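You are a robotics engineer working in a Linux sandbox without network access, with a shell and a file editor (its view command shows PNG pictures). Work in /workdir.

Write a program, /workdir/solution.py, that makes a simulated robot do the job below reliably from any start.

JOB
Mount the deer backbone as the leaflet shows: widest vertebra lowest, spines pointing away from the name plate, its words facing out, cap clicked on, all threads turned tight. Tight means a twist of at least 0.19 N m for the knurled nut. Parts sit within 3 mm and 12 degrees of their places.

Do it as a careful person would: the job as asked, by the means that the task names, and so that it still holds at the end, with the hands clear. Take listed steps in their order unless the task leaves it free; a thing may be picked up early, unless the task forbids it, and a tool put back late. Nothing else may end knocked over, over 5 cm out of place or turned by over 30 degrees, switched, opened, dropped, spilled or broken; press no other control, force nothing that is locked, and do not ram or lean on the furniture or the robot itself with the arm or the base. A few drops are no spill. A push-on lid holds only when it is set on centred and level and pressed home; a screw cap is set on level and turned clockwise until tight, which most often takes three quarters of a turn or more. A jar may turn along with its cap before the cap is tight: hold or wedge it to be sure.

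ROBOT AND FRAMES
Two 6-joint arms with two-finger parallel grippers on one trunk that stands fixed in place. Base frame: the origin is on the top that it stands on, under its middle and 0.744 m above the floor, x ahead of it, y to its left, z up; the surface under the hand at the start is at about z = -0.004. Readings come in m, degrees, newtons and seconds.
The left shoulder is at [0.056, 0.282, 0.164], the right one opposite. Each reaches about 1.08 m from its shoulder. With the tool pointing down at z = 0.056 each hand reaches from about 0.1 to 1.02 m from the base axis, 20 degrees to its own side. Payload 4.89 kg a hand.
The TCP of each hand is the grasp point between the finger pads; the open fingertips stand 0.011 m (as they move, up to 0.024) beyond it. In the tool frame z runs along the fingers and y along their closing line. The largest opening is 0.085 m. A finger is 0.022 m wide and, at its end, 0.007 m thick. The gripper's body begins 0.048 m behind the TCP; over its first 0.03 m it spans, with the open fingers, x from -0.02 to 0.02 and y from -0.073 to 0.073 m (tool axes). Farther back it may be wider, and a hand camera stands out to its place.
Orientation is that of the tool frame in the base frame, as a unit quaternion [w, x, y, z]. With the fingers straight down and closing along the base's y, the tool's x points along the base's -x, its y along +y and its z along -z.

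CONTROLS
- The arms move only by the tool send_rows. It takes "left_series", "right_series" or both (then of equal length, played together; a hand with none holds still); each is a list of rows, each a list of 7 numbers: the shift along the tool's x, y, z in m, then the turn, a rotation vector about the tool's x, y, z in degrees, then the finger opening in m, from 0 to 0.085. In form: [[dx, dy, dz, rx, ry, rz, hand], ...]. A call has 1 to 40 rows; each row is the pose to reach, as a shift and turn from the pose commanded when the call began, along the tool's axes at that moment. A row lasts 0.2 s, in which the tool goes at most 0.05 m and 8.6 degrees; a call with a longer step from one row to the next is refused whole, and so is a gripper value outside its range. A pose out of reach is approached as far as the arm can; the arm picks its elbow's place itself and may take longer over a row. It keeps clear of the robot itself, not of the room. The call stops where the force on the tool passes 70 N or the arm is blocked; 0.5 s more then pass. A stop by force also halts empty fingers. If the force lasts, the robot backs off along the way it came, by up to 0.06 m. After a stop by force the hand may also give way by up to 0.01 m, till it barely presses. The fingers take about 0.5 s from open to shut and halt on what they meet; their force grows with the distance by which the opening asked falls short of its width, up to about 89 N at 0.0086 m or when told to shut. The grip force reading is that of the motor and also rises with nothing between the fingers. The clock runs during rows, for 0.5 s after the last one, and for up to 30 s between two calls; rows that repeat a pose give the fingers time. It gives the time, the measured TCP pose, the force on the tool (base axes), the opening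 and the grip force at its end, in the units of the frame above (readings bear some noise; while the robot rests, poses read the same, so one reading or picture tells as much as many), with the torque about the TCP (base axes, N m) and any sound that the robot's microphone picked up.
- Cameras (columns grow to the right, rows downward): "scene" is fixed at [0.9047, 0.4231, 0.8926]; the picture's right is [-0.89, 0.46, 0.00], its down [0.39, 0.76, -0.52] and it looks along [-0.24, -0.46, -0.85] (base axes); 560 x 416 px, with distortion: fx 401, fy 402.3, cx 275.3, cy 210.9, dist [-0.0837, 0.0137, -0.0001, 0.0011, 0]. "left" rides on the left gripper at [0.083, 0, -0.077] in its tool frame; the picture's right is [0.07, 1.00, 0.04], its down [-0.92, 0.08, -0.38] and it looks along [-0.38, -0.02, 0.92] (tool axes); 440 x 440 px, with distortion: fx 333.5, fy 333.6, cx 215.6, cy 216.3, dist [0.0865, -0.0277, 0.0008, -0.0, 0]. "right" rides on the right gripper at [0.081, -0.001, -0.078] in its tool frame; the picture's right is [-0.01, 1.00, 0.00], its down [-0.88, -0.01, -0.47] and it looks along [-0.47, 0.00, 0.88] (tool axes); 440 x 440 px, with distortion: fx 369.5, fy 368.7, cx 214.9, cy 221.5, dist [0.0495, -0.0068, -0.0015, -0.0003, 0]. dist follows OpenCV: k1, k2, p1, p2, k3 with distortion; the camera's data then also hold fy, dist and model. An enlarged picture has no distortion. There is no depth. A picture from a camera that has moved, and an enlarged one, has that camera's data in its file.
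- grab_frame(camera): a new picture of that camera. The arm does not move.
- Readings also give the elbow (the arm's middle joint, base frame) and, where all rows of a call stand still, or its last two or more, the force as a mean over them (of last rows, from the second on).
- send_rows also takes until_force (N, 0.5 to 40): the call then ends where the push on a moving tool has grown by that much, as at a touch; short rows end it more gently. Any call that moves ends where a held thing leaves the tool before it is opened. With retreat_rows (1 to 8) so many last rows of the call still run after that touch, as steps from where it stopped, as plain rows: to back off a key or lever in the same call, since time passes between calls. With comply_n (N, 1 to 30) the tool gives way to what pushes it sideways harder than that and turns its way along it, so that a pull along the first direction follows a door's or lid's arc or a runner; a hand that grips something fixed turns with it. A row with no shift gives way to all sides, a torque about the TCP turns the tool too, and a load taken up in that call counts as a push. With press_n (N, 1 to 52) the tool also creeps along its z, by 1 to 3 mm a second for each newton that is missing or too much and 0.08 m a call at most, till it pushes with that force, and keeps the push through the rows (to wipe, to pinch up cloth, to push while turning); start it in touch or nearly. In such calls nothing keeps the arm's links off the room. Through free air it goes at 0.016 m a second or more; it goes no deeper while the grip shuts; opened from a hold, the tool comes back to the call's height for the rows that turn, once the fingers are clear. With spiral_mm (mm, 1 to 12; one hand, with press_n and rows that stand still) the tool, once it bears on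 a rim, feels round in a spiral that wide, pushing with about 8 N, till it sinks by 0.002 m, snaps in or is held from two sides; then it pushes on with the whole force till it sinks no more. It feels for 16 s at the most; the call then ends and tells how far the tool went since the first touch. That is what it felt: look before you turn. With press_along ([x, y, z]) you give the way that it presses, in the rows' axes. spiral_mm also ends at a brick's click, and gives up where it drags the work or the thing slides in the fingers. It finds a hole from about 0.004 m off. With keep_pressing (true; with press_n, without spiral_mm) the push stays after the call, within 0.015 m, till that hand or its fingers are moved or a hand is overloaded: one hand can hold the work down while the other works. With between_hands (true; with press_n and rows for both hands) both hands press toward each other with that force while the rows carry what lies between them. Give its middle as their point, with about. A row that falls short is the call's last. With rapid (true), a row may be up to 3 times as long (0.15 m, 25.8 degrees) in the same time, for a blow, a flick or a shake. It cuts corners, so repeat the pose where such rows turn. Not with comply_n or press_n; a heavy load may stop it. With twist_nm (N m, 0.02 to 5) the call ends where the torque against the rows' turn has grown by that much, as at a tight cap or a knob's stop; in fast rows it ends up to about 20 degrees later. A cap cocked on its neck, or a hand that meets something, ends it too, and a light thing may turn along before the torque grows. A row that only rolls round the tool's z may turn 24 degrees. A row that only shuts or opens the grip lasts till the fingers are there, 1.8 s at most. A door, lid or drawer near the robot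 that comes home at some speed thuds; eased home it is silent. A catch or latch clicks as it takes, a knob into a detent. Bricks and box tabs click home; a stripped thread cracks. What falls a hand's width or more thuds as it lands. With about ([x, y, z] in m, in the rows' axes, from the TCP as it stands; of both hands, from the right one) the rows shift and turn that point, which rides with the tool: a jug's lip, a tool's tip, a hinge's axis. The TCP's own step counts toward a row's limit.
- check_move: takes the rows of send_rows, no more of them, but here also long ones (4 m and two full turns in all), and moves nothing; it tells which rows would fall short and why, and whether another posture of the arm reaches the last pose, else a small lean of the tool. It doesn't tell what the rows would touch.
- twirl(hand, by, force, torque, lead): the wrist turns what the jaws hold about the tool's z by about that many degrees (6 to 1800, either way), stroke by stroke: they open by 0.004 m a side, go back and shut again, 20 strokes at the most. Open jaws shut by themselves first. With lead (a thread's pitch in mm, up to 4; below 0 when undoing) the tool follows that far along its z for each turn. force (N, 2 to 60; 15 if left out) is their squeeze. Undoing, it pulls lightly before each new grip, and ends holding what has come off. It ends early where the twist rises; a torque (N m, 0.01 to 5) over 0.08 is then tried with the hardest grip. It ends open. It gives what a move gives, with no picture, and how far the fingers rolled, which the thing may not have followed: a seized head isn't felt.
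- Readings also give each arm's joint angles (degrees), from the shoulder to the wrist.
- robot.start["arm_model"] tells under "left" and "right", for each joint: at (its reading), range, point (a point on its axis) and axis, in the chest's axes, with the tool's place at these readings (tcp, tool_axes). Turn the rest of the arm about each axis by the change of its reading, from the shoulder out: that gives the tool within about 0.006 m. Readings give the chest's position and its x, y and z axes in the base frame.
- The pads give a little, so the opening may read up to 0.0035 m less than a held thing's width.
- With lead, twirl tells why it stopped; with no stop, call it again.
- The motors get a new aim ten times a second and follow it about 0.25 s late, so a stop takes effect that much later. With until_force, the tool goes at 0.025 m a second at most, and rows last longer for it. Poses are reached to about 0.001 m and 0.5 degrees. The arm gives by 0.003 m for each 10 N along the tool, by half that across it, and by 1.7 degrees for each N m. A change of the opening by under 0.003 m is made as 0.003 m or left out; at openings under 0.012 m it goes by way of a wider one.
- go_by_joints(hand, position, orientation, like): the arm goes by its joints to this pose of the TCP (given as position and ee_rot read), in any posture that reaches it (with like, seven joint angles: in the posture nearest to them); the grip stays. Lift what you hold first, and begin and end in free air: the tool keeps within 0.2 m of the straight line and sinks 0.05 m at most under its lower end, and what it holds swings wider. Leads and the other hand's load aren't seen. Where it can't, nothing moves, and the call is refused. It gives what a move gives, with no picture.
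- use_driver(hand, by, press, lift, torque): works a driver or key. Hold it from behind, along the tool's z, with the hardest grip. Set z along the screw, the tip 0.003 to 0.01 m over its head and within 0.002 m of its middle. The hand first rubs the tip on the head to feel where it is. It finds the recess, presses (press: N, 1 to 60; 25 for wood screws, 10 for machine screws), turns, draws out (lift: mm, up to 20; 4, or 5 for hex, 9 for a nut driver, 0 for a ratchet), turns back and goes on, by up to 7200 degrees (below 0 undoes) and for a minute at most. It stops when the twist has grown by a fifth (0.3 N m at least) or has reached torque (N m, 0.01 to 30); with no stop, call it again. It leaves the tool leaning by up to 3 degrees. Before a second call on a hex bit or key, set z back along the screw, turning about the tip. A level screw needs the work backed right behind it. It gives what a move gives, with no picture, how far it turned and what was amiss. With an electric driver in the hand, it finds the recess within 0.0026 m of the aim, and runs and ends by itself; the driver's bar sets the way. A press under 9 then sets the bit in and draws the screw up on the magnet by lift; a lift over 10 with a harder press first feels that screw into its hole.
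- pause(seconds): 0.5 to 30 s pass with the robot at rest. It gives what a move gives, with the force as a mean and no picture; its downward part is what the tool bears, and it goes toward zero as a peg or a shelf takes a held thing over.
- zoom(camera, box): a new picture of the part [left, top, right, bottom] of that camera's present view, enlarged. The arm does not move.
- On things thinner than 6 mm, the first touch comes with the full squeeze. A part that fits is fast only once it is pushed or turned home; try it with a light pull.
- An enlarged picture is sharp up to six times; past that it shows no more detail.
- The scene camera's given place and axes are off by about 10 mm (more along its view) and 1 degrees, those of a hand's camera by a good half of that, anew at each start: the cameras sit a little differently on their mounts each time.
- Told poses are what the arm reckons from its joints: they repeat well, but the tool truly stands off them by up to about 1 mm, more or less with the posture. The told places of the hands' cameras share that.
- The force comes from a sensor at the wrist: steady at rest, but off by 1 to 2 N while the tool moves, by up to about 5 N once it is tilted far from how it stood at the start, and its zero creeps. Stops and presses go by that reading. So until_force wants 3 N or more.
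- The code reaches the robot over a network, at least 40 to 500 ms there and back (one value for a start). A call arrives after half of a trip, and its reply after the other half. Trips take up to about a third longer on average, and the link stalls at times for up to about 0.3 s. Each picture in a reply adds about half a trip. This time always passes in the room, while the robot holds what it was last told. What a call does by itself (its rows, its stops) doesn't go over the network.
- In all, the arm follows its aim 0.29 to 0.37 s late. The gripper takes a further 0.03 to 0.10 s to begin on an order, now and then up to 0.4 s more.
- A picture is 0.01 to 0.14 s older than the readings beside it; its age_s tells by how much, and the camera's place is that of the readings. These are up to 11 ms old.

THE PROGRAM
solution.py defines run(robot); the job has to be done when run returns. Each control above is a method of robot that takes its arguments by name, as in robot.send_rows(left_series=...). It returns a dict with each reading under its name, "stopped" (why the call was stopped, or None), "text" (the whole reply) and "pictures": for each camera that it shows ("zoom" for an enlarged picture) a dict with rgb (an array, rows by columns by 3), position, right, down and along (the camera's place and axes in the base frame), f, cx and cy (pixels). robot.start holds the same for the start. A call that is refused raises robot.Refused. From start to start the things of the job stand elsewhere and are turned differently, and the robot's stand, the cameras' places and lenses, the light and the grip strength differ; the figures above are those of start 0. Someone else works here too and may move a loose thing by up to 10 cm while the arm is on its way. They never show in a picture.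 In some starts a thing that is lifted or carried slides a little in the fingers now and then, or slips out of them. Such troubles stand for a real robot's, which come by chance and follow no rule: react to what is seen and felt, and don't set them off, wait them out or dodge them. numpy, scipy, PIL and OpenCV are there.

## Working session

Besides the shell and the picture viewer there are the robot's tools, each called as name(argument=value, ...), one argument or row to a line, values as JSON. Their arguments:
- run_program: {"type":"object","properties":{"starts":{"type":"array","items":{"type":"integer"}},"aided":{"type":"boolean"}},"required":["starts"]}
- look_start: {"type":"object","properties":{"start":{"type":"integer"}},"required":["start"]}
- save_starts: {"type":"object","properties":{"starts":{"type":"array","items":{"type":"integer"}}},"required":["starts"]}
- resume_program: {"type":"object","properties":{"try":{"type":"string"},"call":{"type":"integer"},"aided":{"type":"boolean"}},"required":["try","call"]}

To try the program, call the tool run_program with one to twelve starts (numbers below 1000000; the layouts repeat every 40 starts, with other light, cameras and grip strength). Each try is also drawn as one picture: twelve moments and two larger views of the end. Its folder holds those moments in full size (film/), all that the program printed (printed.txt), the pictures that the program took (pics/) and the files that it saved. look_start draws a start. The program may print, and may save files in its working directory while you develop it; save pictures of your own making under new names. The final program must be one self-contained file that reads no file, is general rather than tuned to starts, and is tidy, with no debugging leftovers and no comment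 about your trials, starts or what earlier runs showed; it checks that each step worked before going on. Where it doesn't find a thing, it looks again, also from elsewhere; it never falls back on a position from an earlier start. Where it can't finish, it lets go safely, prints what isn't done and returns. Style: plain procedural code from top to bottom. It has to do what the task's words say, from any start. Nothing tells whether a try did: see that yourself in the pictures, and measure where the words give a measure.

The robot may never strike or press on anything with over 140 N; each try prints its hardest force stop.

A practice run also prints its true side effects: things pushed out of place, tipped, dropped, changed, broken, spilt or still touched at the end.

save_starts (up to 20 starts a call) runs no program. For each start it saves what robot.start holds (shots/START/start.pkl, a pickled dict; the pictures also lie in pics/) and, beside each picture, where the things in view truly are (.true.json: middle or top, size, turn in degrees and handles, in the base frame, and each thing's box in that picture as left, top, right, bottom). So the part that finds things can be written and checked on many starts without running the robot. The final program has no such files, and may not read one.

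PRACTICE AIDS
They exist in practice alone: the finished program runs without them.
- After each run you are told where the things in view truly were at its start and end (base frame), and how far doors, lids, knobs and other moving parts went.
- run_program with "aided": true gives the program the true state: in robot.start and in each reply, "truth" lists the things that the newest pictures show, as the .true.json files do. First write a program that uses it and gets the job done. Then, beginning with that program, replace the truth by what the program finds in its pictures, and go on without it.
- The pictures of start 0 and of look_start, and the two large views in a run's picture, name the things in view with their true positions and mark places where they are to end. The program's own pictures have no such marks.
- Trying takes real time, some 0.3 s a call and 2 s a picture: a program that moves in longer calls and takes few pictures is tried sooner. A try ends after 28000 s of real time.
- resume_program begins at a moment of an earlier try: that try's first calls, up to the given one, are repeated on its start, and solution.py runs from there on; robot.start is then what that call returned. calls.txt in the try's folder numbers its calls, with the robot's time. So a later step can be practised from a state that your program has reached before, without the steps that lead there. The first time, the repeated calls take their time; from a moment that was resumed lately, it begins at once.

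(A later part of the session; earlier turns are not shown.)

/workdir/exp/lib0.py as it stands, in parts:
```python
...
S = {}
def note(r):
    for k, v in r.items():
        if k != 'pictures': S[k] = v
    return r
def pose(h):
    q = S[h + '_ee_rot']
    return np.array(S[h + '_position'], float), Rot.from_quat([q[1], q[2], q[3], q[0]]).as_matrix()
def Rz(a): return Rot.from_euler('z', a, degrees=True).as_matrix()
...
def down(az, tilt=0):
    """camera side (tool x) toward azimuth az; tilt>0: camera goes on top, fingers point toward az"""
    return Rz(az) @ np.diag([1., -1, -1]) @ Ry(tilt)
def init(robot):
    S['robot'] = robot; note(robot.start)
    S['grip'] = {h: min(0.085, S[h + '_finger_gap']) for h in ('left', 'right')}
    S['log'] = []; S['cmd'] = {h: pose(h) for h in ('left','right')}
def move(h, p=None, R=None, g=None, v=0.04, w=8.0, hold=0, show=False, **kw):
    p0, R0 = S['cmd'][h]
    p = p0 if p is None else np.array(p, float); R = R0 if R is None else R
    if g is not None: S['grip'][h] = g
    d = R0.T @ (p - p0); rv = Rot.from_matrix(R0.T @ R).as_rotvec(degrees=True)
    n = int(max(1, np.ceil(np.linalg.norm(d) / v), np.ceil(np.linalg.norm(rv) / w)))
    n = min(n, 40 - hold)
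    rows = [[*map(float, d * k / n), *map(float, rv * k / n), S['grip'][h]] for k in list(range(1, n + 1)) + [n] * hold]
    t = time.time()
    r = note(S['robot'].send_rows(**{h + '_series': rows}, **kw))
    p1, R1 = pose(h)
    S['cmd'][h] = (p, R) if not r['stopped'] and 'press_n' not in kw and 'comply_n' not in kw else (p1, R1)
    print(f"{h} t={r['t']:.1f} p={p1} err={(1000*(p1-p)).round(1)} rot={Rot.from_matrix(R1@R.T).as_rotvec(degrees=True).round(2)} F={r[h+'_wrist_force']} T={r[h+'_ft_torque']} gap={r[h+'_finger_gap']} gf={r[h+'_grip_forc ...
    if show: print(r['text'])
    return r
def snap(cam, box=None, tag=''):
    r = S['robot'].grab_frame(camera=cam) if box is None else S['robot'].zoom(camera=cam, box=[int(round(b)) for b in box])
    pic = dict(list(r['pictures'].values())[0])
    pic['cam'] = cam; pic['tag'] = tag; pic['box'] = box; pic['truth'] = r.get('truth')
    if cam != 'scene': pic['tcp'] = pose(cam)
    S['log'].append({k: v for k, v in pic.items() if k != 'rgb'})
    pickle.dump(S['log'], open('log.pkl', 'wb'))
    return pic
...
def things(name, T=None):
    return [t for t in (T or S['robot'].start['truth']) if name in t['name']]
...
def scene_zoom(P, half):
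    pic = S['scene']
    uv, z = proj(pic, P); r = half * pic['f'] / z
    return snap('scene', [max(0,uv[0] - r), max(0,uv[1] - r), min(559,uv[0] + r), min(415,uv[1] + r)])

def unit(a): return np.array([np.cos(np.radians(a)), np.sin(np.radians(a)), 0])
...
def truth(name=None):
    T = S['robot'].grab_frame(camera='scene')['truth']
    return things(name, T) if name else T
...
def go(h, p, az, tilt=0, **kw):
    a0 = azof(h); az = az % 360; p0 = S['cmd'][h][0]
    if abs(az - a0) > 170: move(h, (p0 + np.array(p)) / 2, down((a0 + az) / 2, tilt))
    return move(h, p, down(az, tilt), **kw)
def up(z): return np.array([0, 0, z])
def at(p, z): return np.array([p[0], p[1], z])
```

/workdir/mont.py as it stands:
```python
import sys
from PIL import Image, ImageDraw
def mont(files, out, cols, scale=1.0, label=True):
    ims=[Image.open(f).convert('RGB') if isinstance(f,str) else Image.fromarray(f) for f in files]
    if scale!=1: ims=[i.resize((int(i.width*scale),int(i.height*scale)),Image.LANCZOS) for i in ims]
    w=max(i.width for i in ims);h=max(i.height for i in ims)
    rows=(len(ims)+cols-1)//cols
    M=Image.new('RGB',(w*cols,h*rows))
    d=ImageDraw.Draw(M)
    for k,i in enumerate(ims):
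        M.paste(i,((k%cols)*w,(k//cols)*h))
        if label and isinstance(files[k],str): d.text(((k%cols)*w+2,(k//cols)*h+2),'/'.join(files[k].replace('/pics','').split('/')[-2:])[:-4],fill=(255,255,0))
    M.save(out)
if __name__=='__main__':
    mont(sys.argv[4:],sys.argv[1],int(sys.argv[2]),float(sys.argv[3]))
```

View /workdir/tmp/a.png

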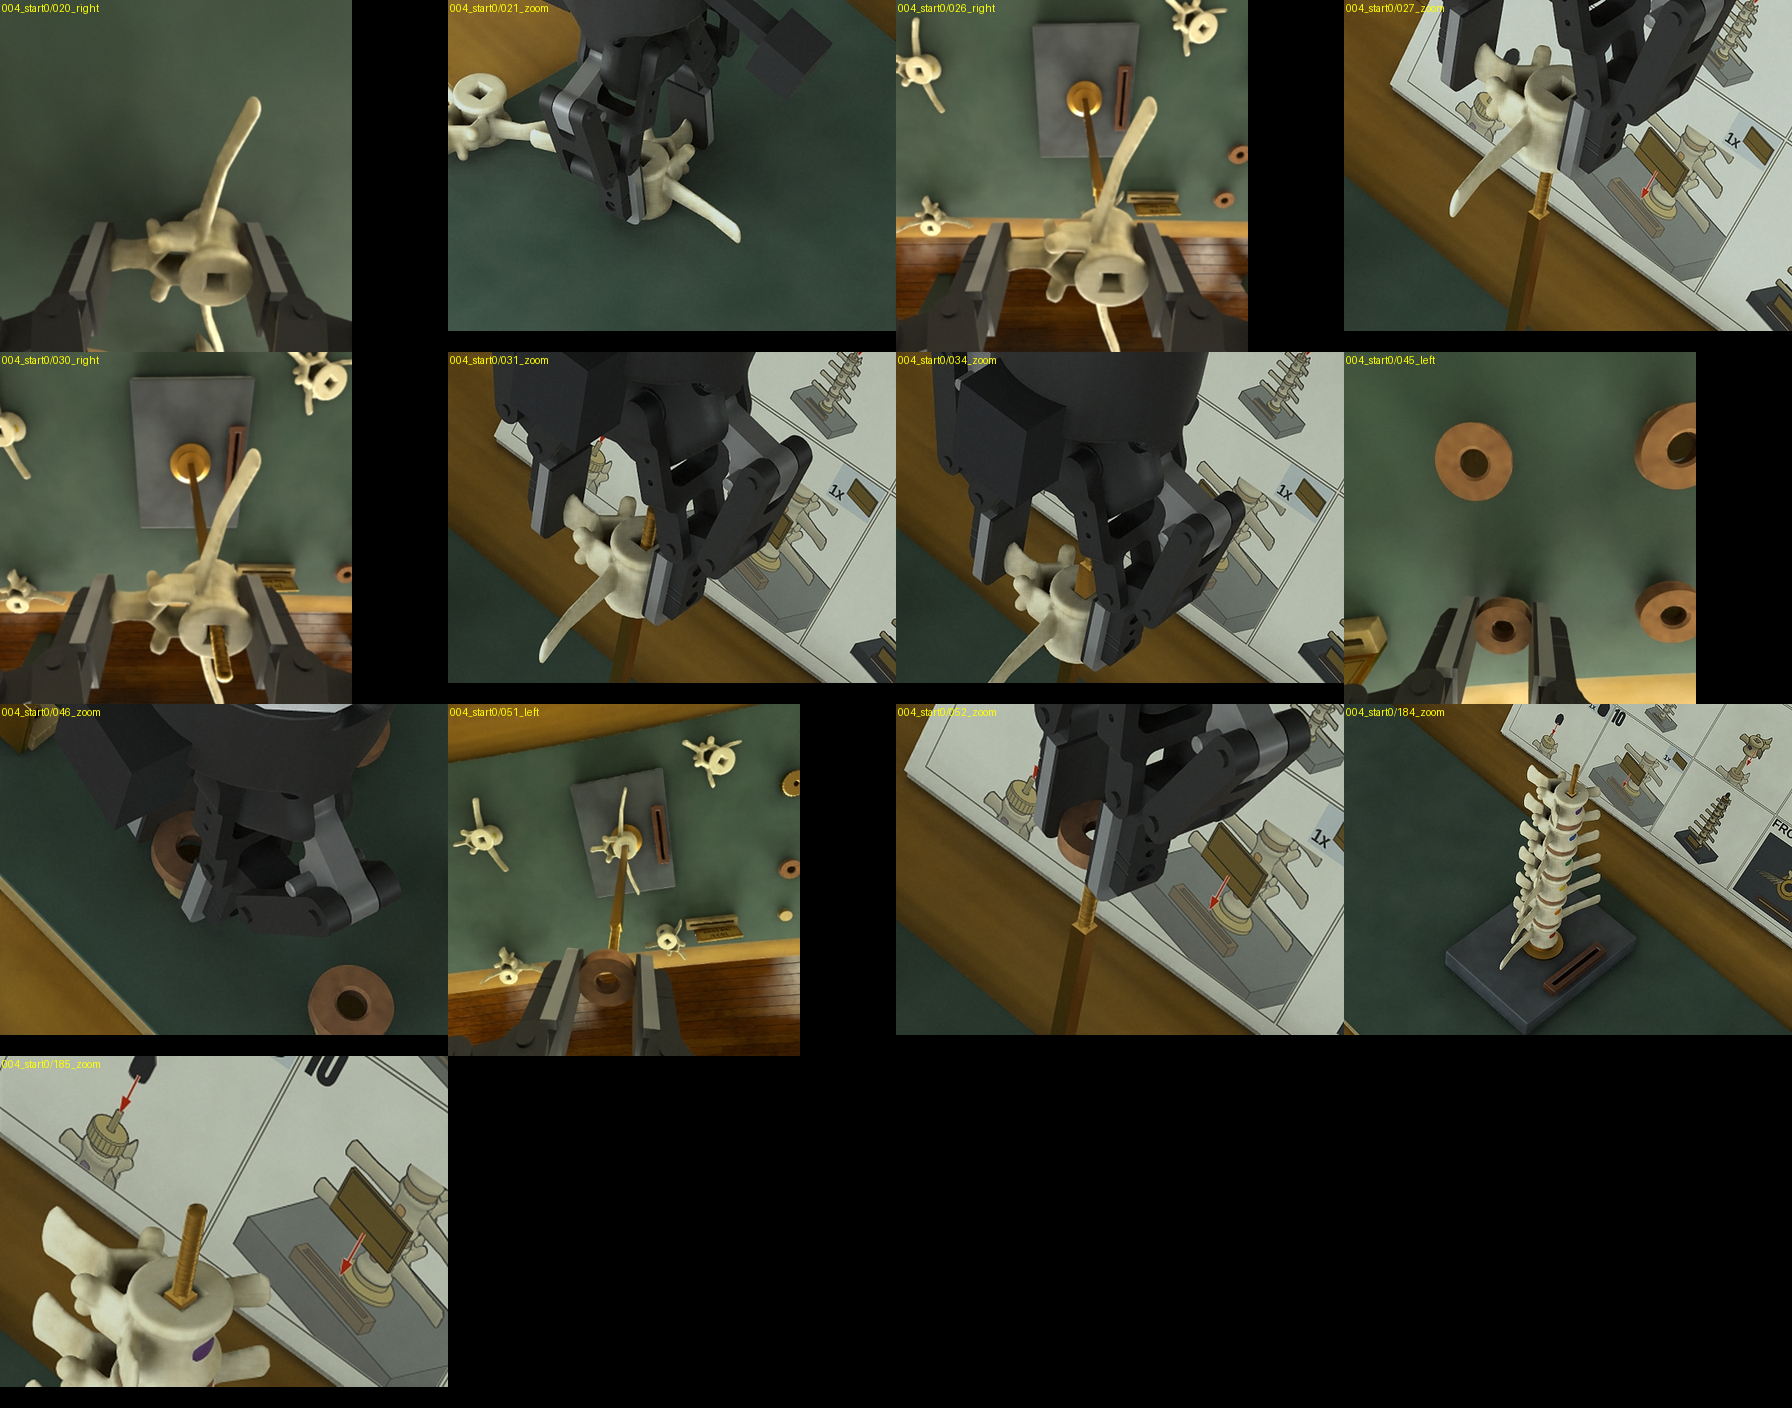

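```bash
cd /workdir; tail -2 runs/004*/calls.txt; grep -c thud runs/004*/printed.txt; grep -n 'stop=stopped' runs/004*/printed.txt | cut -c1-150; python3 - <<'EOF'
s=open('exp/lib0.py').read()
s=s.replace("stop={r['stopped']}","stop={(r['stopped'] or '')[:90]}").replace("('left','right','chest')","('left','right','chest','stopped')")
s+='''
def brief(r):
    note(r)
    print(' | '.join(l for l in r['text'].split('\\n') if not any(w in l for w in ('elbow', 'chest', 'allow a turn')) and not l.startswith(S.get('mute', '#'))))
    return r
'''
open('exp/lib0.py','w').write(s)
EOF
cat > exp/e3.py <<'EOF'
def run(robot):
    init(robot); S['scene'] = snap('scene'); T = S['scene']['truth']; S['mute'] = 'right'
    st = things('stand', T)[0]; z0 = st['foot_top_z'][0]; top = at(st['centre'], st['foot_top_z'][1])
    h = 'left'
    c = np.array(things('nut', T)[0]['centre'])
    go(h, at(c, 0.33), 180, g=0.045)
    move(h, at(c, z0 + 0.027))
    move(h, g=0.024, hold=1)
    snap(h)
    move(h, at(c, 0.33))
    move(h, at(top, 0.33))
    move(h, top + up(0.032))
    move(h, top + up(0.0), until_force=6)
    print(truth('nut')); scene_zoom(top, 0.04); snap(h)
    move(h, top + up(0.0), until_force=6)
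    print(truth('nut'))
    for i in range(2):
        brief(robot.twirl(hand=h, by=360, force=15, torque=0.07, lead=1.0))
        print(truth('nut')); scene_zoom(top, 0.04); snap(h)
EOF
cat exp/lib0.py exp/e3.py > solution.py
```

```text
156 238.8 s zoom
157 238.9 s zoom
4
22:right t=30.5 p=[ 0.4976 -0.072   0.2082] err=[0.1 0.1 8.2] rot=[ 0.01 -0.11  0.01] F=[-0.7, -0.2, 2.0] T=[0.04, -0.06, 0.03] gap=0.0547 gf=21.6 sto
34:left t=51.0 p=[ 0.4947 -0.0584  0.2449] err=[ 0.7 -0.4 13.9] rot=[-0.11  0.11  0.11] F=[-0.5, 0.2, 0.7] T=[-0.01, -0.1, 0.0] gap=0.0241 gf=23.9 sto
35:left t=53.6 p=[ 0.4941 -0.058   0.2084] err=[ 0.1  0.  12.4] rot=[-0.11 -0.    0.  ] F=[-0.5, -0.2, 1.5] T=[0.03, -0.06, 0.01] gap=0.0241 gf=23.3 s
82:left t=131.4 p=[ 0.4938 -0.0593  0.2453] err=[-0.2 -0.3 14.3] rot=[ 0.11 -0.11  0.  ] F=[0.4, 0.6, 1.1] T=[0.01, -0.03, 0.01] gap=0.0245 gf=14.6 st
93:right t=152.1 p=[ 0.4958 -0.0753  0.279 ] err=[-2.1 -0.8 14. ] rot=[-0.16  0.33  0.59] F=[-1.8, -0.1, -0.5] T=[-0.04, -0.07, 0.03] gap=0.0572 gf=12
94:right t=153.2 p=[ 0.4959 -0.0752  0.2789] err=[-2.  -0.7 43.9] rot=[0. 0. 0.] F=[-0.1, -0.3, 0.1] T=[0.03, -0.01, 0.0] gap=0.0572 gf=13.4 stop=stop
116:right t=192.9 p=[ 0.498  -0.0745  0.2789] err=[ 0.   0.5 13.9] rot=[-0.2  -0.26  0.01] F=[-0.8, -0.9, -0.5] T=[0.08, 0.03, 0.02] gap=0.0587 gf=21.
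117:right t=195.1 p=[ 0.4977 -0.0746  0.2501] err=[-0.3  0.4 15.1] rot=[0. 0. 0.] F=[-0.7, -1.4, 0.5] T=[0.17, 0.07, 0.02] gap=0.0587 gf=21.7 stop=sto
139:right t=231.1 p=[ 0.4988 -0.0754  0.2791] err=[ 0.7  0.1 14.1] rot=[ 0.24 -0.09 -0.11] F=[-0.8, -1.1, -0.2] T=[0.12, -0.05, 0.01] gap=0.0598 gf=18
```

resume_program(
  try="004_start0",
  call=155,
  aided=true,
)

```text
start 0: the program ran to its end; ended at 303 s after 22 calls; force stops 0; side effects: the hand isn't clear of bone vertebra5; picture: runs/005_start0/film.png
truly, at the start (base frame, m): slate specimen stand middle [0.494, -0.058, 0.131], turned -166.0 degrees; loin vertebra middle [0.609, -0.375, 0.019], turned 121.0 degrees; cork disc middle [0.585, 0.167, 0.015], turned 105.0 degrees; loin vertebra middle [0.707, -0.226, 0.019], turned 108.0 degrees; cork disc middle [0.57, 0.23, 0.015], turned 111.0 degrees; loin vertebra middle [0.512, -0.251, 0.018], turned -163.0 degrees; cork disc middle [0.558, 0.292, 0.015], turned 118.0 degrees; loin vertebra middle [0.687, -0.443, 0.018], turned -63.0 degrees; cork disc middle [0.518, 0.152, 0.015], turned 113.0 degrees; loin vertebra middle [0.647, 0.023, 0.017], turned -45.0 degrees; cork disc middle [0.509, 0.216, 0.015], turned -83.0 degrees; loin vertebra middle [0.393, 0.023, 0.017], turned 158.0 degrees; name plate middle [0.619, 0.08, 0.02], turned -74.0 degrees; knurled nut middle [0.417, 0.126, 0.012], turned -91.0 degrees; acorn cap middle [0.436, 0.294, 0.012], turned 168.0 degrees; backbone project board middle [0.532, -0.071, 0.005], turned 103.0 degrees
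truly, at the end (base frame, m): slate specimen stand middle [0.493, -0.06, 0.131], turned -166.0 degrees; loin vertebra middle [0.496, -0.074, 0.051], turned -169.0 degrees; loin vertebra middle [0.497, -0.074, 0.085], turned -167.0 degrees; loin vertebra middle [0.497, -0.074, 0.119], turned -168.0 degrees; loin vertebra middle [0.497, -0.075, 0.152], turned -164.0 degrees; cork disc middle [0.493, -0.06, 0.168], turned 114.0 degrees; loin vertebra middle [0.497, -0.075, 0.184], turned -167.0 degrees; cork disc middle [0.493, -0.059, 0.199], turned -79.0 degrees; loin vertebra middle [0.497, -0.076, 0.215], turned -166.0 degrees; name plate middle [0.619, 0.08, 0.02], turned -74.0 degrees; knurled nut middle [0.493, -0.06, 0.238], turned -91.0 degrees; acorn cap middle [0.436, 0.294, 0.012], turned 168.0 degrees; backbone project board middle [0.532, -0.071, 0.005], turned 103.0 degrees; backbone leaflet middle [0.224, -0.165, 0.128], turned 105.0 degrees
18] err=[-0.4  0.  -0.2] rot=[ 0.11 -0.11  0.  ] F=[-0.5, 0.2, 1.0] T=[-0.05, -0.07, 0.01] gap=0.0446 gf=0.0 stop= []
left t=243.9 p=[0.4166 0.126  0.0318] err=[-0.4  0.  -0.2] rot=[ 0.11 -0.11  0.  ] F=[-0.4, 0.1, 1.3] T=[-0.06, -0.05, 0.0] gap=0.0277 gf=24.4 stop= []
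left t=246.4 p=[0.4163 0.1261 0.3298] err=[-0.7  0.1 -0.2] rot=[ 0.11 -0.11  0.  ] F=[-0.6, -0.3, -0.6] T=[0.04, -0.09, -0.01] gap=0.0277 gf=24.6 stop= []
left t=248.3 p=[ 0.494  -0.0595  0.3298] err=[ 0.  -0.5 -0.2] rot=[ 0.34 -0.    0.  ] F=[0.1, 0.1, -0.4] T=[-0.03, 0.02, 0.0] gap=0.0277 gf=24.2 stop= []
left t=249.4 p=[ 0.4942 -0.0593  0.288 ] err=[ 0.2 -0.3 -0. ] rot=[ 0.11 -0.11  0.  ] F=[-0.3, 0.0, 0.3] T=[-0.01, -0.05, 0.01] gap=0.0277 gf=24.6 stop= []
left t=251.6 p=[ 0.494  -0.0585  0.2603] err=[0.  0.5 4.3] rot=[ 0.11 -0.11  0.  ] F=[0.4, -0.3, 1.8] T=[0.0, -0.02, 0.01] gap=0.0277 gf=24.2 stop=stopped in row 1 (left hand): the force on the tool changed by as much as was asked; the c []
[{'name': 'knurled nut', 'centre': [0.494, -0.059, 0.24], 'size': [0.028, 0.028, 0.014], 'yaw': -91.0, 'tilt': 0, 'foot_top_z': [0.233, 0.247]}]
left t=253.0 p=[ 0.494  -0.0585  0.2603] err=[0.  0.5 4.3] rot=[0. 0. 0.] F=[0.2, -0.1, 1.3] T=[0.01, -0.02, 0.02] gap=0.0277 gf=23.7 stop=stopped in row 1 (left hand): the force on the tool changed by as much as was asked; the c []
[{'name': 'knurled nut', 'centre': [0.494, -0.059, 0.24], 'size': [0.028, 0.028, 0.014], 'yaw': -91.0, 'tilt': 0, 'foot_top_z': [0.233, 0.247]}]
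t: 273.1 | left_position: [0.4933, -0.0586, 0.2594] | left_ee_rot: [0.002, 1.0, 0.0, 0.0] | left_wrist_force: [-0.6, -0.3, 0.3] | left_mean force: [-0.6, -0.15, 0.43] | left_ft_torque: [0.04, -0.09, 0.0] | left_finger_gap: 0.041 | left_grip_force: 0.1 | left_joint angles: [35.8, 19.8, 0.0, 79.4, 99.3, 89.8, -144.2] | fingers rolled: 360.0 | strokes: 3
[{'name': 'knurled nut', 'centre': [0.494, -0.059, 0.239], 'size': [0.028, 0.028, 0.014], 'yaw': -91.0, 'tilt': 0, 'foot_top_z': [0.232, 0.246]}]
t: 302.2 | left_position: [0.4931, -0.0588, 0.259] | left_ee_rot: [-0.001, 1.0, -0.001, 0.0] | left_wrist_force: [-0.1, 0.5, 0.3] | left_mean force: [-0.2, 0.41, 0.27] | left_ft_torque: [-0.07, -0.02, 0.0] | left_finger_gap: 0.041 | left_grip_force: 0.4 | left_joint angles: [35.9, 19.9, 0.0, 79.3, 99.1, 90.1, -144.1] | fingers rolled: 360.0 | strokes: 3
[{'name': 'knurled nut', 'centre': [0.493, -0.06, 0.238], 'size': [0.028, 0.028, 0.014], 'yaw': -91.0, 'tilt': 0, 'foot_top_z': [0.231, 0.245]}]
```

```bash
cd /workdir; D=$(ls -d runs/* | tail -1); cut -c1-700 $D/printed.txt | head -56; F=($(ls $D/pics/*.png | grep -v scene)); python3 mont.py tmp/a.png 4 0.8 ${F[@]}
```

```text
left t=240.3 p=[0.4165 0.1261 0.3298] err=[-0.5  0.1 -0.2] rot=[ 0.23 -0.23  0.  ] F=[-0.6, 0.2, 0.7] T=[-0.05, -0.07, 0.0] gap=0.0446 gf=0.1 stop= []
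left t=242.6 p=[0.4166 0.126  0.0318] err=[-0.4  0.  -0.2] rot=[ 0.11 -0.11  0.  ] F=[-0.5, 0.2, 1.0] T=[-0.05, -0.07, 0.01] gap=0.0446 gf=0.0 stop= []
left t=243.9 p=[0.4166 0.126  0.0318] err=[-0.4  0.  -0.2] rot=[ 0.11 -0.11  0.  ] F=[-0.4, 0.1, 1.3] T=[-0.06, -0.05, 0.0] gap=0.0277 gf=24.4 stop= []
left t=246.4 p=[0.4163 0.1261 0.3298] err=[-0.7  0.1 -0.2] rot=[ 0.11 -0.11  0.  ] F=[-0.6, -0.3, -0.6] T=[0.04, -0.09, -0.01] gap=0.0277 gf=24.6 stop= []
left t=248.3 p=[ 0.494  -0.0595  0.3298] err=[ 0.  -0.5 -0.2] rot=[ 0.34 -0.    0.  ] F=[0.1, 0.1, -0.4] T=[-0.03, 0.02, 0.0] gap=0.0277 gf=24.2 stop= []
left t=249.4 p=[ 0.4942 -0.0593  0.288 ] err=[ 0.2 -0.3 -0. ] rot=[ 0.11 -0.11  0.  ] F=[-0.3, 0.0, 0.3] T=[-0.01, -0.05, 0.01] gap=0.0277 gf=24.6 stop= []
left t=251.6 p=[ 0.494  -0.0585  0.2603] err=[0.  0.5 4.3] rot=[ 0.11 -0.11  0.  ] F=[0.4, -0.3, 1.8] T=[0.0, -0.02, 0.01] gap=0.0277 gf=24.2 stop=stopped in row 1 (left hand): the force on the tool changed by as much as was asked; the c []
[{'name': 'knurled nut', 'centre': [0.494, -0.059, 0.24], 'size': [0.028, 0.028, 0.014], 'yaw': -91.0, 'tilt': 0, 'foot_top_z': [0.233, 0.247]}]
left t=253.0 p=[ 0.494  -0.0585  0.2603] err=[0.  0.5 4.3] rot=[0. 0. 0.] F=[0.2, -0.1, 1.3] T=[0.01, -0.02, 0.02] gap=0.0277 gf=23.7 stop=stopped in row 1 (left hand): the force on the tool changed by as much as was asked; the c []
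[{'name': 'knurled nut', 'centre': [0.494, -0.059, 0.24], 'size': [0.028, 0.028, 0.014], 'yaw': -91.0, 'tilt': 0, 'foot_top_z': [0.233, 0.247]}]
t: 273.1 | left_position: [0.4933, -0.0586, 0.2594] | left_ee_rot: [0.002, 1.0, 0.0, 0.0] | left_wrist_force: [-0.6, -0.3, 0.3] | left_mean force: [-0.6, -0.15, 0.43] | left_ft_torque: [0.04, -0.09, 0.0] | left_finger_gap: 0.041 | left_grip_force: 0.1 | left_joint angles: [35.8, 19.8, 0.0, 79.4, 99.3, 89.8, -144.2] | fingers rolled: 360.0 | strokes: 3
[{'name': 'knurled nut', 'centre': [0.494, -0.059, 0.239], 'size': [0.028, 0.028, 0.014], 'yaw': -91.0, 'tilt': 0, 'foot_top_z': [0.232, 0.246]}]
t: 302.2 | left_position: [0.4931, -0.0588, 0.259] | left_ee_rot: [-0.001, 1.0, -0.001, 0.0] | left_wrist_force: [-0.1, 0.5, 0.3] | left_mean force: [-0.2, 0.41, 0.27] | left_ft_torque: [-0.07, -0.02, 0.0] | left_finger_gap: 0.041 | left_grip_force: 0.4 | left_joint angles: [35.9, 19.9, 0.0, 79.3, 99.1, 90.1, -144.1] | fingers rolled: 360.0 | strokes: 3
[{'name': 'knurled nut', 'centre': [0.493, -0.06, 0.238], 'size': [0.028, 0.028, 0.014], 'yaw': -91.0, 'tilt': 0, 'foot_top_z': [0.231, 0.245]}]
```

View /workdir/tmp/a.png

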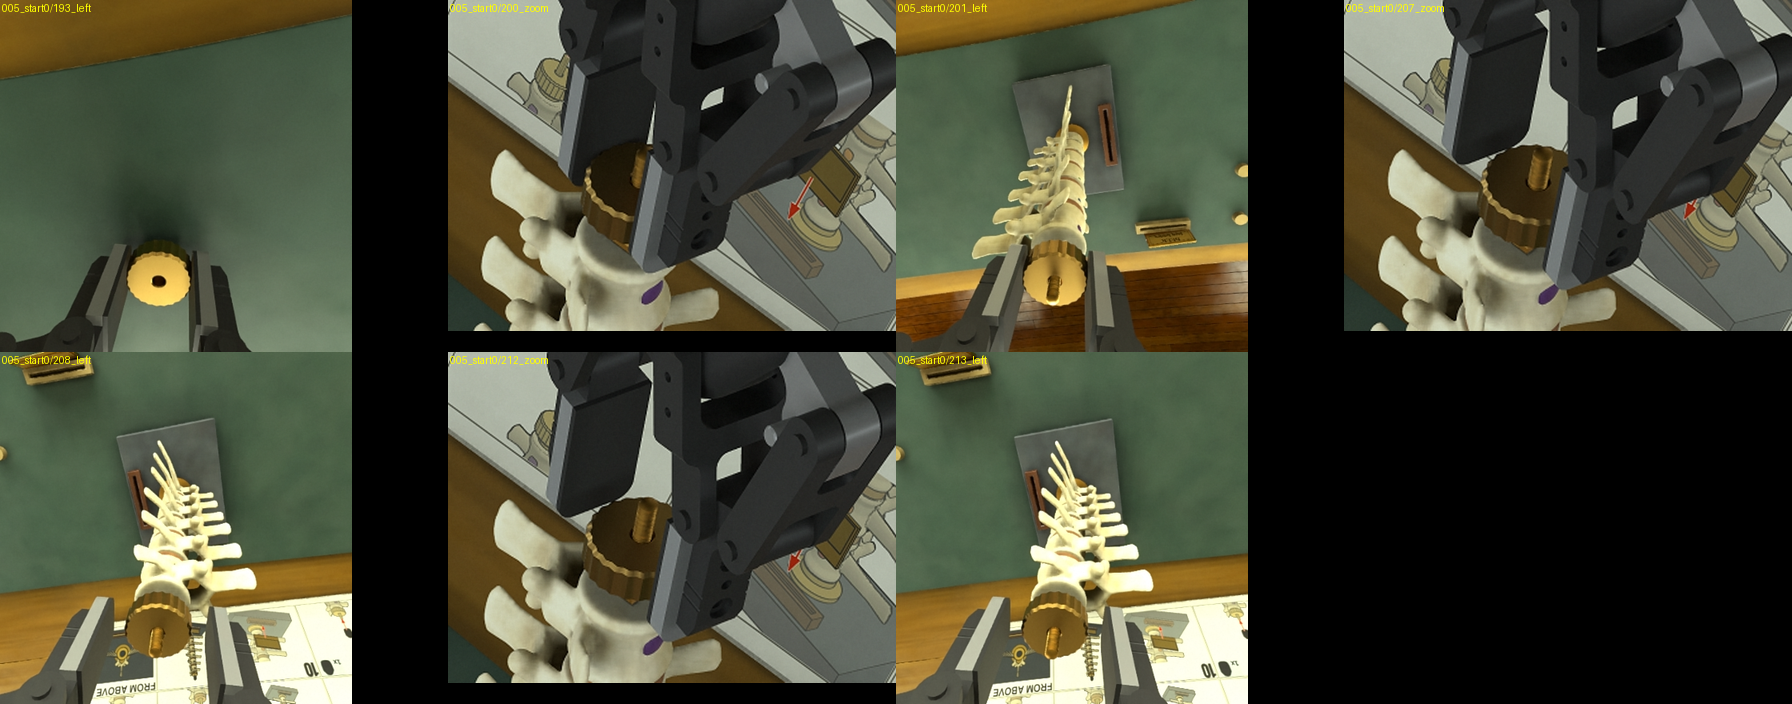

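```bash
cd /workdir; cat > exp/e4.py <<'EOF'
def roll(h, deg, rate=24, **kw):
    n = int(np.ceil(abs(deg) / rate)); dz = kw.pop('dz', 0)
    rows = [[0, 0, dz * k / n, 0, 0, deg * k / n, S['grip'][h]] for k in range(1, n + 1)]
    r = note(S['robot'].send_rows(**{h + '_series': rows}, **kw))
    p, R = S['cmd'][h]
    if r['stopped']:
        R1 = pose(h)[1]; a = np.degrees(np.arctan2(R[:, 1] @ R1[:, 0], R[:, 0] @ R1[:, 0])); a = (a + 5) % 360 - 5
        dz *= a / deg; deg = a
    S['cmd'][h] = (p + R[:, 2] * dz, R @ Rz(deg))
    print(f"roll {deg:.1f} t={r['t']} p={pose(h)[0]} j={r[h+'_joint angles'][-1]} F={r[h+'_wrist_force']} T={r[h+'_ft_torque']} gap={r[h+'_finger_gap']} gf={r[h+'_grip_force']}", r['stopped'], r.get('heard'))
    return r
def tr(*names):
    T = truth()
    print('   TRUTH', [(t['name'][:5], t['centre'], t['yaw'], t['tilt'], t['foot_top_z']) for n in names for t in things(n, T)])
def run(robot):
    init(robot); S['scene'] = snap('scene'); T = S['scene']['truth']; S['mute'] = 'right'
    st = things('stand', T)[0]; z0 = st['foot_top_z'][0]; top = at(st['centre'], st['foot_top_z'][1])
    h = 'left'
    c = np.array(things('nut', T)[0]['centre'])
    go(h, at(c, 0.33), 180, g=0.045)
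    move(h, at(c, z0 + 0.027))
    move(h, g=0.023, hold=1)
    move(h, at(c, 0.33))
    move(h, at(top, 0.33))
    move(h, top + up(0.032))
    move(h, top + up(0.0), until_force=6)
    for i in range(12):
        j = S[h + '_joint angles'][-1]
        r = roll(h, j + 165, twist_nm=0.12, dz=(j + 165) / 360 * 0.0009)
        if r['stopped']: break
        move(h, g=0.036)
        roll(h, -330)
        move(h, g=0.023)
    tr('nut', 'stand')
    move(h, g=0.036)
    roll(h, S[h + '_joint angles'][-1] - 100)
    move(h, g=0.021)
    for i in range(25):
        r = roll(h, 2)
        if abs(r[h + '_ft_torque'][2]) > 0.33: break
    tr('nut', 'stand')
    move(h, g=0.04); scene_zoom(top, 0.04)
    move(h, at(top, 0.33))
    c = np.array(things('cap', T)[0]['centre']); a = unit(258)
    p = c + a * 0.001
    go(h, at(p, 0.33), 78, g=0.03)
    move(h, at(p, z0 + 0.035), g=0.022)
    move(h, at(p, z0 + 0.015), until_force=4, v=0.002)
    move(h, pose(h)[0] + up(0.0015))
    gz = pose(h)[0][2] - z0 - 0.0075
    move(h, g=0.008, hold=1); snap(h)
    move(h, at(p, 0.33))
    st = truth('stand')[0]; top = at(st['centre'], st['foot_top_z'][1])
    move(h, [0.55, 0.15, 0.33], down(144, -45))
    R = down(144, -90)
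    p = top - R[:, 2] * gz
    move(h, at(p, 0.33), R)
    move(h, p + up(0.016)); snap(h); scene_zoom(top, 0.04); tr('cap', 'stand')
    move(h, p + up(-0.01), until_force=4, v=0.001); snap(h); scene_zoom(top, 0.04); tr('cap', 'stand')
    for i in range(14):
        r = move(h, S['cmd'][h][0] - up(0.001))
        if r.get('heard') or r[h + '_wrist_force'][2] > 50: break
    tr('cap', 'stand')
    move(h, pose(h)[0])
    move(h, g=0.035); snap(h); scene_zoom(top, 0.04)
    move(h, at(p, 0.33))
    move(h, [0.55, 0.15, 0.33], down(180, -25))
    tr('cap', 'stand', 'nut')
    t = things('plate', T)[0]; R = down(t['yaw'] - 90, -25)
    p = at(t['centre'], z0 + 0.024) - R[:, 2] * 0.013
    move(h, p + up(0.06), R, g=0.07)
    move(h, p, until_force=5); 
    move(h, g=0.054, hold=1); snap(h); scene_zoom(p, 0.06)
    move(h, p + up(0.08))
    st = truth('stand')[0]; R = down(st['yaw'] - 90, -25); u = unit(st['yaw'] - 90)
    p = at(st['centre'], z0 + 0.024 + 0.02) - R[:, 2] * 0.013 + u * 0.042
    move(h, p + u * 0.05 + up(0.05), R)
    move(h, p + up(0.02)); snap(h); tr('plate')
    move(h, p - up(0.01), until_force=4, v=0.002); snap(h); scene_zoom(p, 0.06); tr('plate')
    for i in range(8):
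        r = move(h, S['cmd'][h][0] - up(0.001))
        if r.get('heard') or r[h + '_wrist_force'][2] > 20: break
    tr('plate')
    move(h, pose(h)[0])
    move(h, g=0.072)
    move(h, p + u * 0.06 + up(0.06)); snap(h)
    move(h, [0.55, 0.25, 0.33], down(180))
    tr('plate', 'stand', 'cap', 'nut'); scene_zoom(top - up(0.12), 0.14); scene_zoom(top, 0.04)
EOF
cat exp/lib0.py exp/e4.py > solution.py
```

```text
(no output)
```

resume_program(
  try="004_start0",
  call=155,
  aided=true,
)

```text
start 0: the program ran to its end; ended at 426 s after 142 calls; force stops 0; side effects: none; picture: runs/006_start0/film.png
truly, at the start (base frame, m): slate specimen stand middle [0.494, -0.058, 0.131], turned -166.0 degrees; loin vertebra middle [0.609, -0.375, 0.019], turned 121.0 degrees; cork disc middle [0.585, 0.167, 0.015], turned 105.0 degrees; loin vertebra middle [0.707, -0.226, 0.019], turned 108.0 degrees; cork disc middle [0.57, 0.23, 0.015], turned 111.0 degrees; loin vertebra middle [0.512, -0.251, 0.018], turned -163.0 degrees; cork disc middle [0.558, 0.292, 0.015], turned 118.0 degrees; loin vertebra middle [0.687, -0.443, 0.018], turned -63.0 degrees; cork disc middle [0.518, 0.152, 0.015], turned 113.0 degrees; loin vertebra middle [0.647, 0.023, 0.017], turned -45.0 degrees; cork disc middle [0.509, 0.216, 0.015], turned -83.0 degrees; loin vertebra middle [0.393, 0.023, 0.017], turned 158.0 degrees; name plate middle [0.619, 0.08, 0.02], turned -74.0 degrees; knurled nut middle [0.417, 0.126, 0.012], turned -91.0 degrees; acorn cap middle [0.436, 0.294, 0.012], turned 168.0 degrees; backbone project board middle [0.532, -0.071, 0.005], turned 103.0 degrees
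truly, at the end (base frame, m): slate specimen stand middle [0.495, -0.06, 0.131], turned 162.0 degrees; loin vertebra middle [0.49, -0.073, 0.051], turned 160.0 degrees; cork disc middle [0.495, -0.06, 0.068], turned 55.0 degrees; loin vertebra middle [0.49, -0.074, 0.086], turned 161.0 degrees; cork disc middle [0.495, -0.06, 0.103], turned 79.0 degrees; loin vertebra middle [0.49, -0.074, 0.12], turned 161.0 degrees; loin vertebra middle [0.491, -0.075, 0.152], turned 164.0 degrees; loin vertebra middle [0.49, -0.075, 0.184], turned 161.0 degrees; cork disc middle [0.495, -0.06, 0.2], turned -111.0 degrees; loin vertebra middle [0.489, -0.076, 0.215], turned 162.0 degrees; name plate middle [0.512, -0.021, 0.047], turned 162.0 degrees; knurled nut middle [0.495, -0.06, 0.234], turned -128.0 degrees; acorn cap middle [0.495, -0.06, 0.258], turned -174.0 degrees; backbone leaflet middle [0.224, -0.165, 0.128], turned 105.0 degrees; backbone project board middle [0.532, -0.071, 0.005], turned 103.0 degrees
 162.0, 1, [0.043, 0.075])]
left t=410.9 p=[ 0.5113 -0.0162  0.0728] err=[ 1.6 -1.4 22. ] rot=[-0.2  -0.33 -0.17] F=[-0.7, 0.0, 1.7] T=[0.02, -0.2, 0.08] gap=0.0587 gf=33.7 stop=stopped in row 8 (left hand): the force on the tool changed by as much as was asked; the c []
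   TRUTH [('name ', [0.51, -0.021, 0.051], 162.0, 1, [0.035, 0.067])]
left t=412.2 p=[ 0.5111 -0.0162  0.0728] err=[-0.2  0.   1. ] rot=[0. 0. 0.] F=[-1.4, 0.3, 3.3] T=[0.0, -0.19, 0.07] gap=0.0587 gf=33.3 stop= []
left t=413.1 p=[ 0.5113 -0.0163  0.0727] err=[ 0.  -0.1  1.9] rot=[-0.09 -0.07  0.02] F=[-2.2, 0.5, 5.5] T=[-0.01, -0.23, 0.06] gap=0.0587 gf=33.8 stop= []
left t=414.0 p=[ 0.5112 -0.0162  0.0726] err=[-0.1  0.   2.8] rot=[-0.05 -0.31  0.07] F=[-1.2, -0.5, 7.1] T=[-0.03, -0.33, 0.07] gap=0.0587 gf=33.6 stop= []
left t=414.9 p=[ 0.5116 -0.0163  0.0726] err=[ 0.3 -0.1  3.8] rot=[-0.21 -0.29  0.07] F=[-3.2, 0.9, 10.2] T=[-0.05, -0.29, 0.05] gap=0.0587 gf=34.3 stop= []
left t=415.8 p=[ 0.5115 -0.0162  0.0724] err=[0.2 0.  4.6] rot=[-0.35 -0.56 -0.12] F=[-2.4, 0.0, 11.6] T=[-0.12, -0.4, 0.05] gap=0.0587 gf=33.7 stop= []
left t=416.8 p=[ 0.5116 -0.0162  0.0724] err=[0.3 0.  5.6] rot=[-0.35 -0.56 -0.12] F=[-2.2, -0.2, 11.9] T=[-0.08, -0.4, 0.06] gap=0.0587 gf=34.0 stop= []
left t=417.7 p=[ 0.5116 -0.0161  0.0724] err=[0.3 0.1 6.6] rot=[-0.45 -0.6  -0.03] F=[-2.8, 0.2, 14.2] T=[-0.12, -0.44, 0.06] gap=0.0587 gf=34.2 stop= []
left t=418.6 p=[ 0.5117 -0.0161  0.0723] err=[0.4 0.1 7.5] rot=[-0.44 -0.62 -0.1 ] F=[-3.3, 0.2, 16.7] T=[-0.13, -0.47, 0.05] gap=0.0587 gf=34.0 stop= []
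   TRUTH [('name ', [0.511, -0.021, 0.05], 162.0, 1, [0.034, 0.067])]
left t=419.6 p=[ 0.5111 -0.0157  0.0728] err=[-0.6  0.4  0.5] rot=[ 0.09  0.07 -0.02] F=[-0.8, -0.2, 2.9] T=[0.04, -0.26, 0.1] gap=0.0587 gf=33.7 stop= []
left t=420.8 p=[ 0.511  -0.0157  0.0728] err=[-0.7  0.4  0.5] rot=[ 0.09  0.07 -0.02] F=[-1.2, 0.4, 0.8] T=[0.01, -0.18, 0.09] gap=0.072 gf=0.1 stop= []
left t=421.9 p=[0.5279 0.0428 0.1207] err=[-0.3  0.6 -0.1] rot=[-0.07 -0.05  0.11] F=[-1.1, -0.2, 0.8] T=[0.1, -0.18, 0.07] gap=0.072 gf=0.0 stop= []
left t=425.6 p=[0.5507 0.2493 0.3308] err=[ 0.7 -0.7  0.8] rot=[0.23 0.11 0.  ] F=[0.0, 0.1, 0.0] T=[-0.03, -0.02, 0.01] gap=0.072 gf=0.2 stop= []
   TRUTH [('name ', [0.512, -0.021, 0.047], 162.0, 8, [0.027, 0.067]), ('slate', [0.495, -0.06, 0.131], 162.0, 0, [0.005, 0.256]), ('acorn', [0.495, -0.06, 0.258], -174.0, 0, [0.249, 0.267]), ('knurl', [0.495, -0.06, 0.234], -128.0, 0, [0.227, 0.241])]
```

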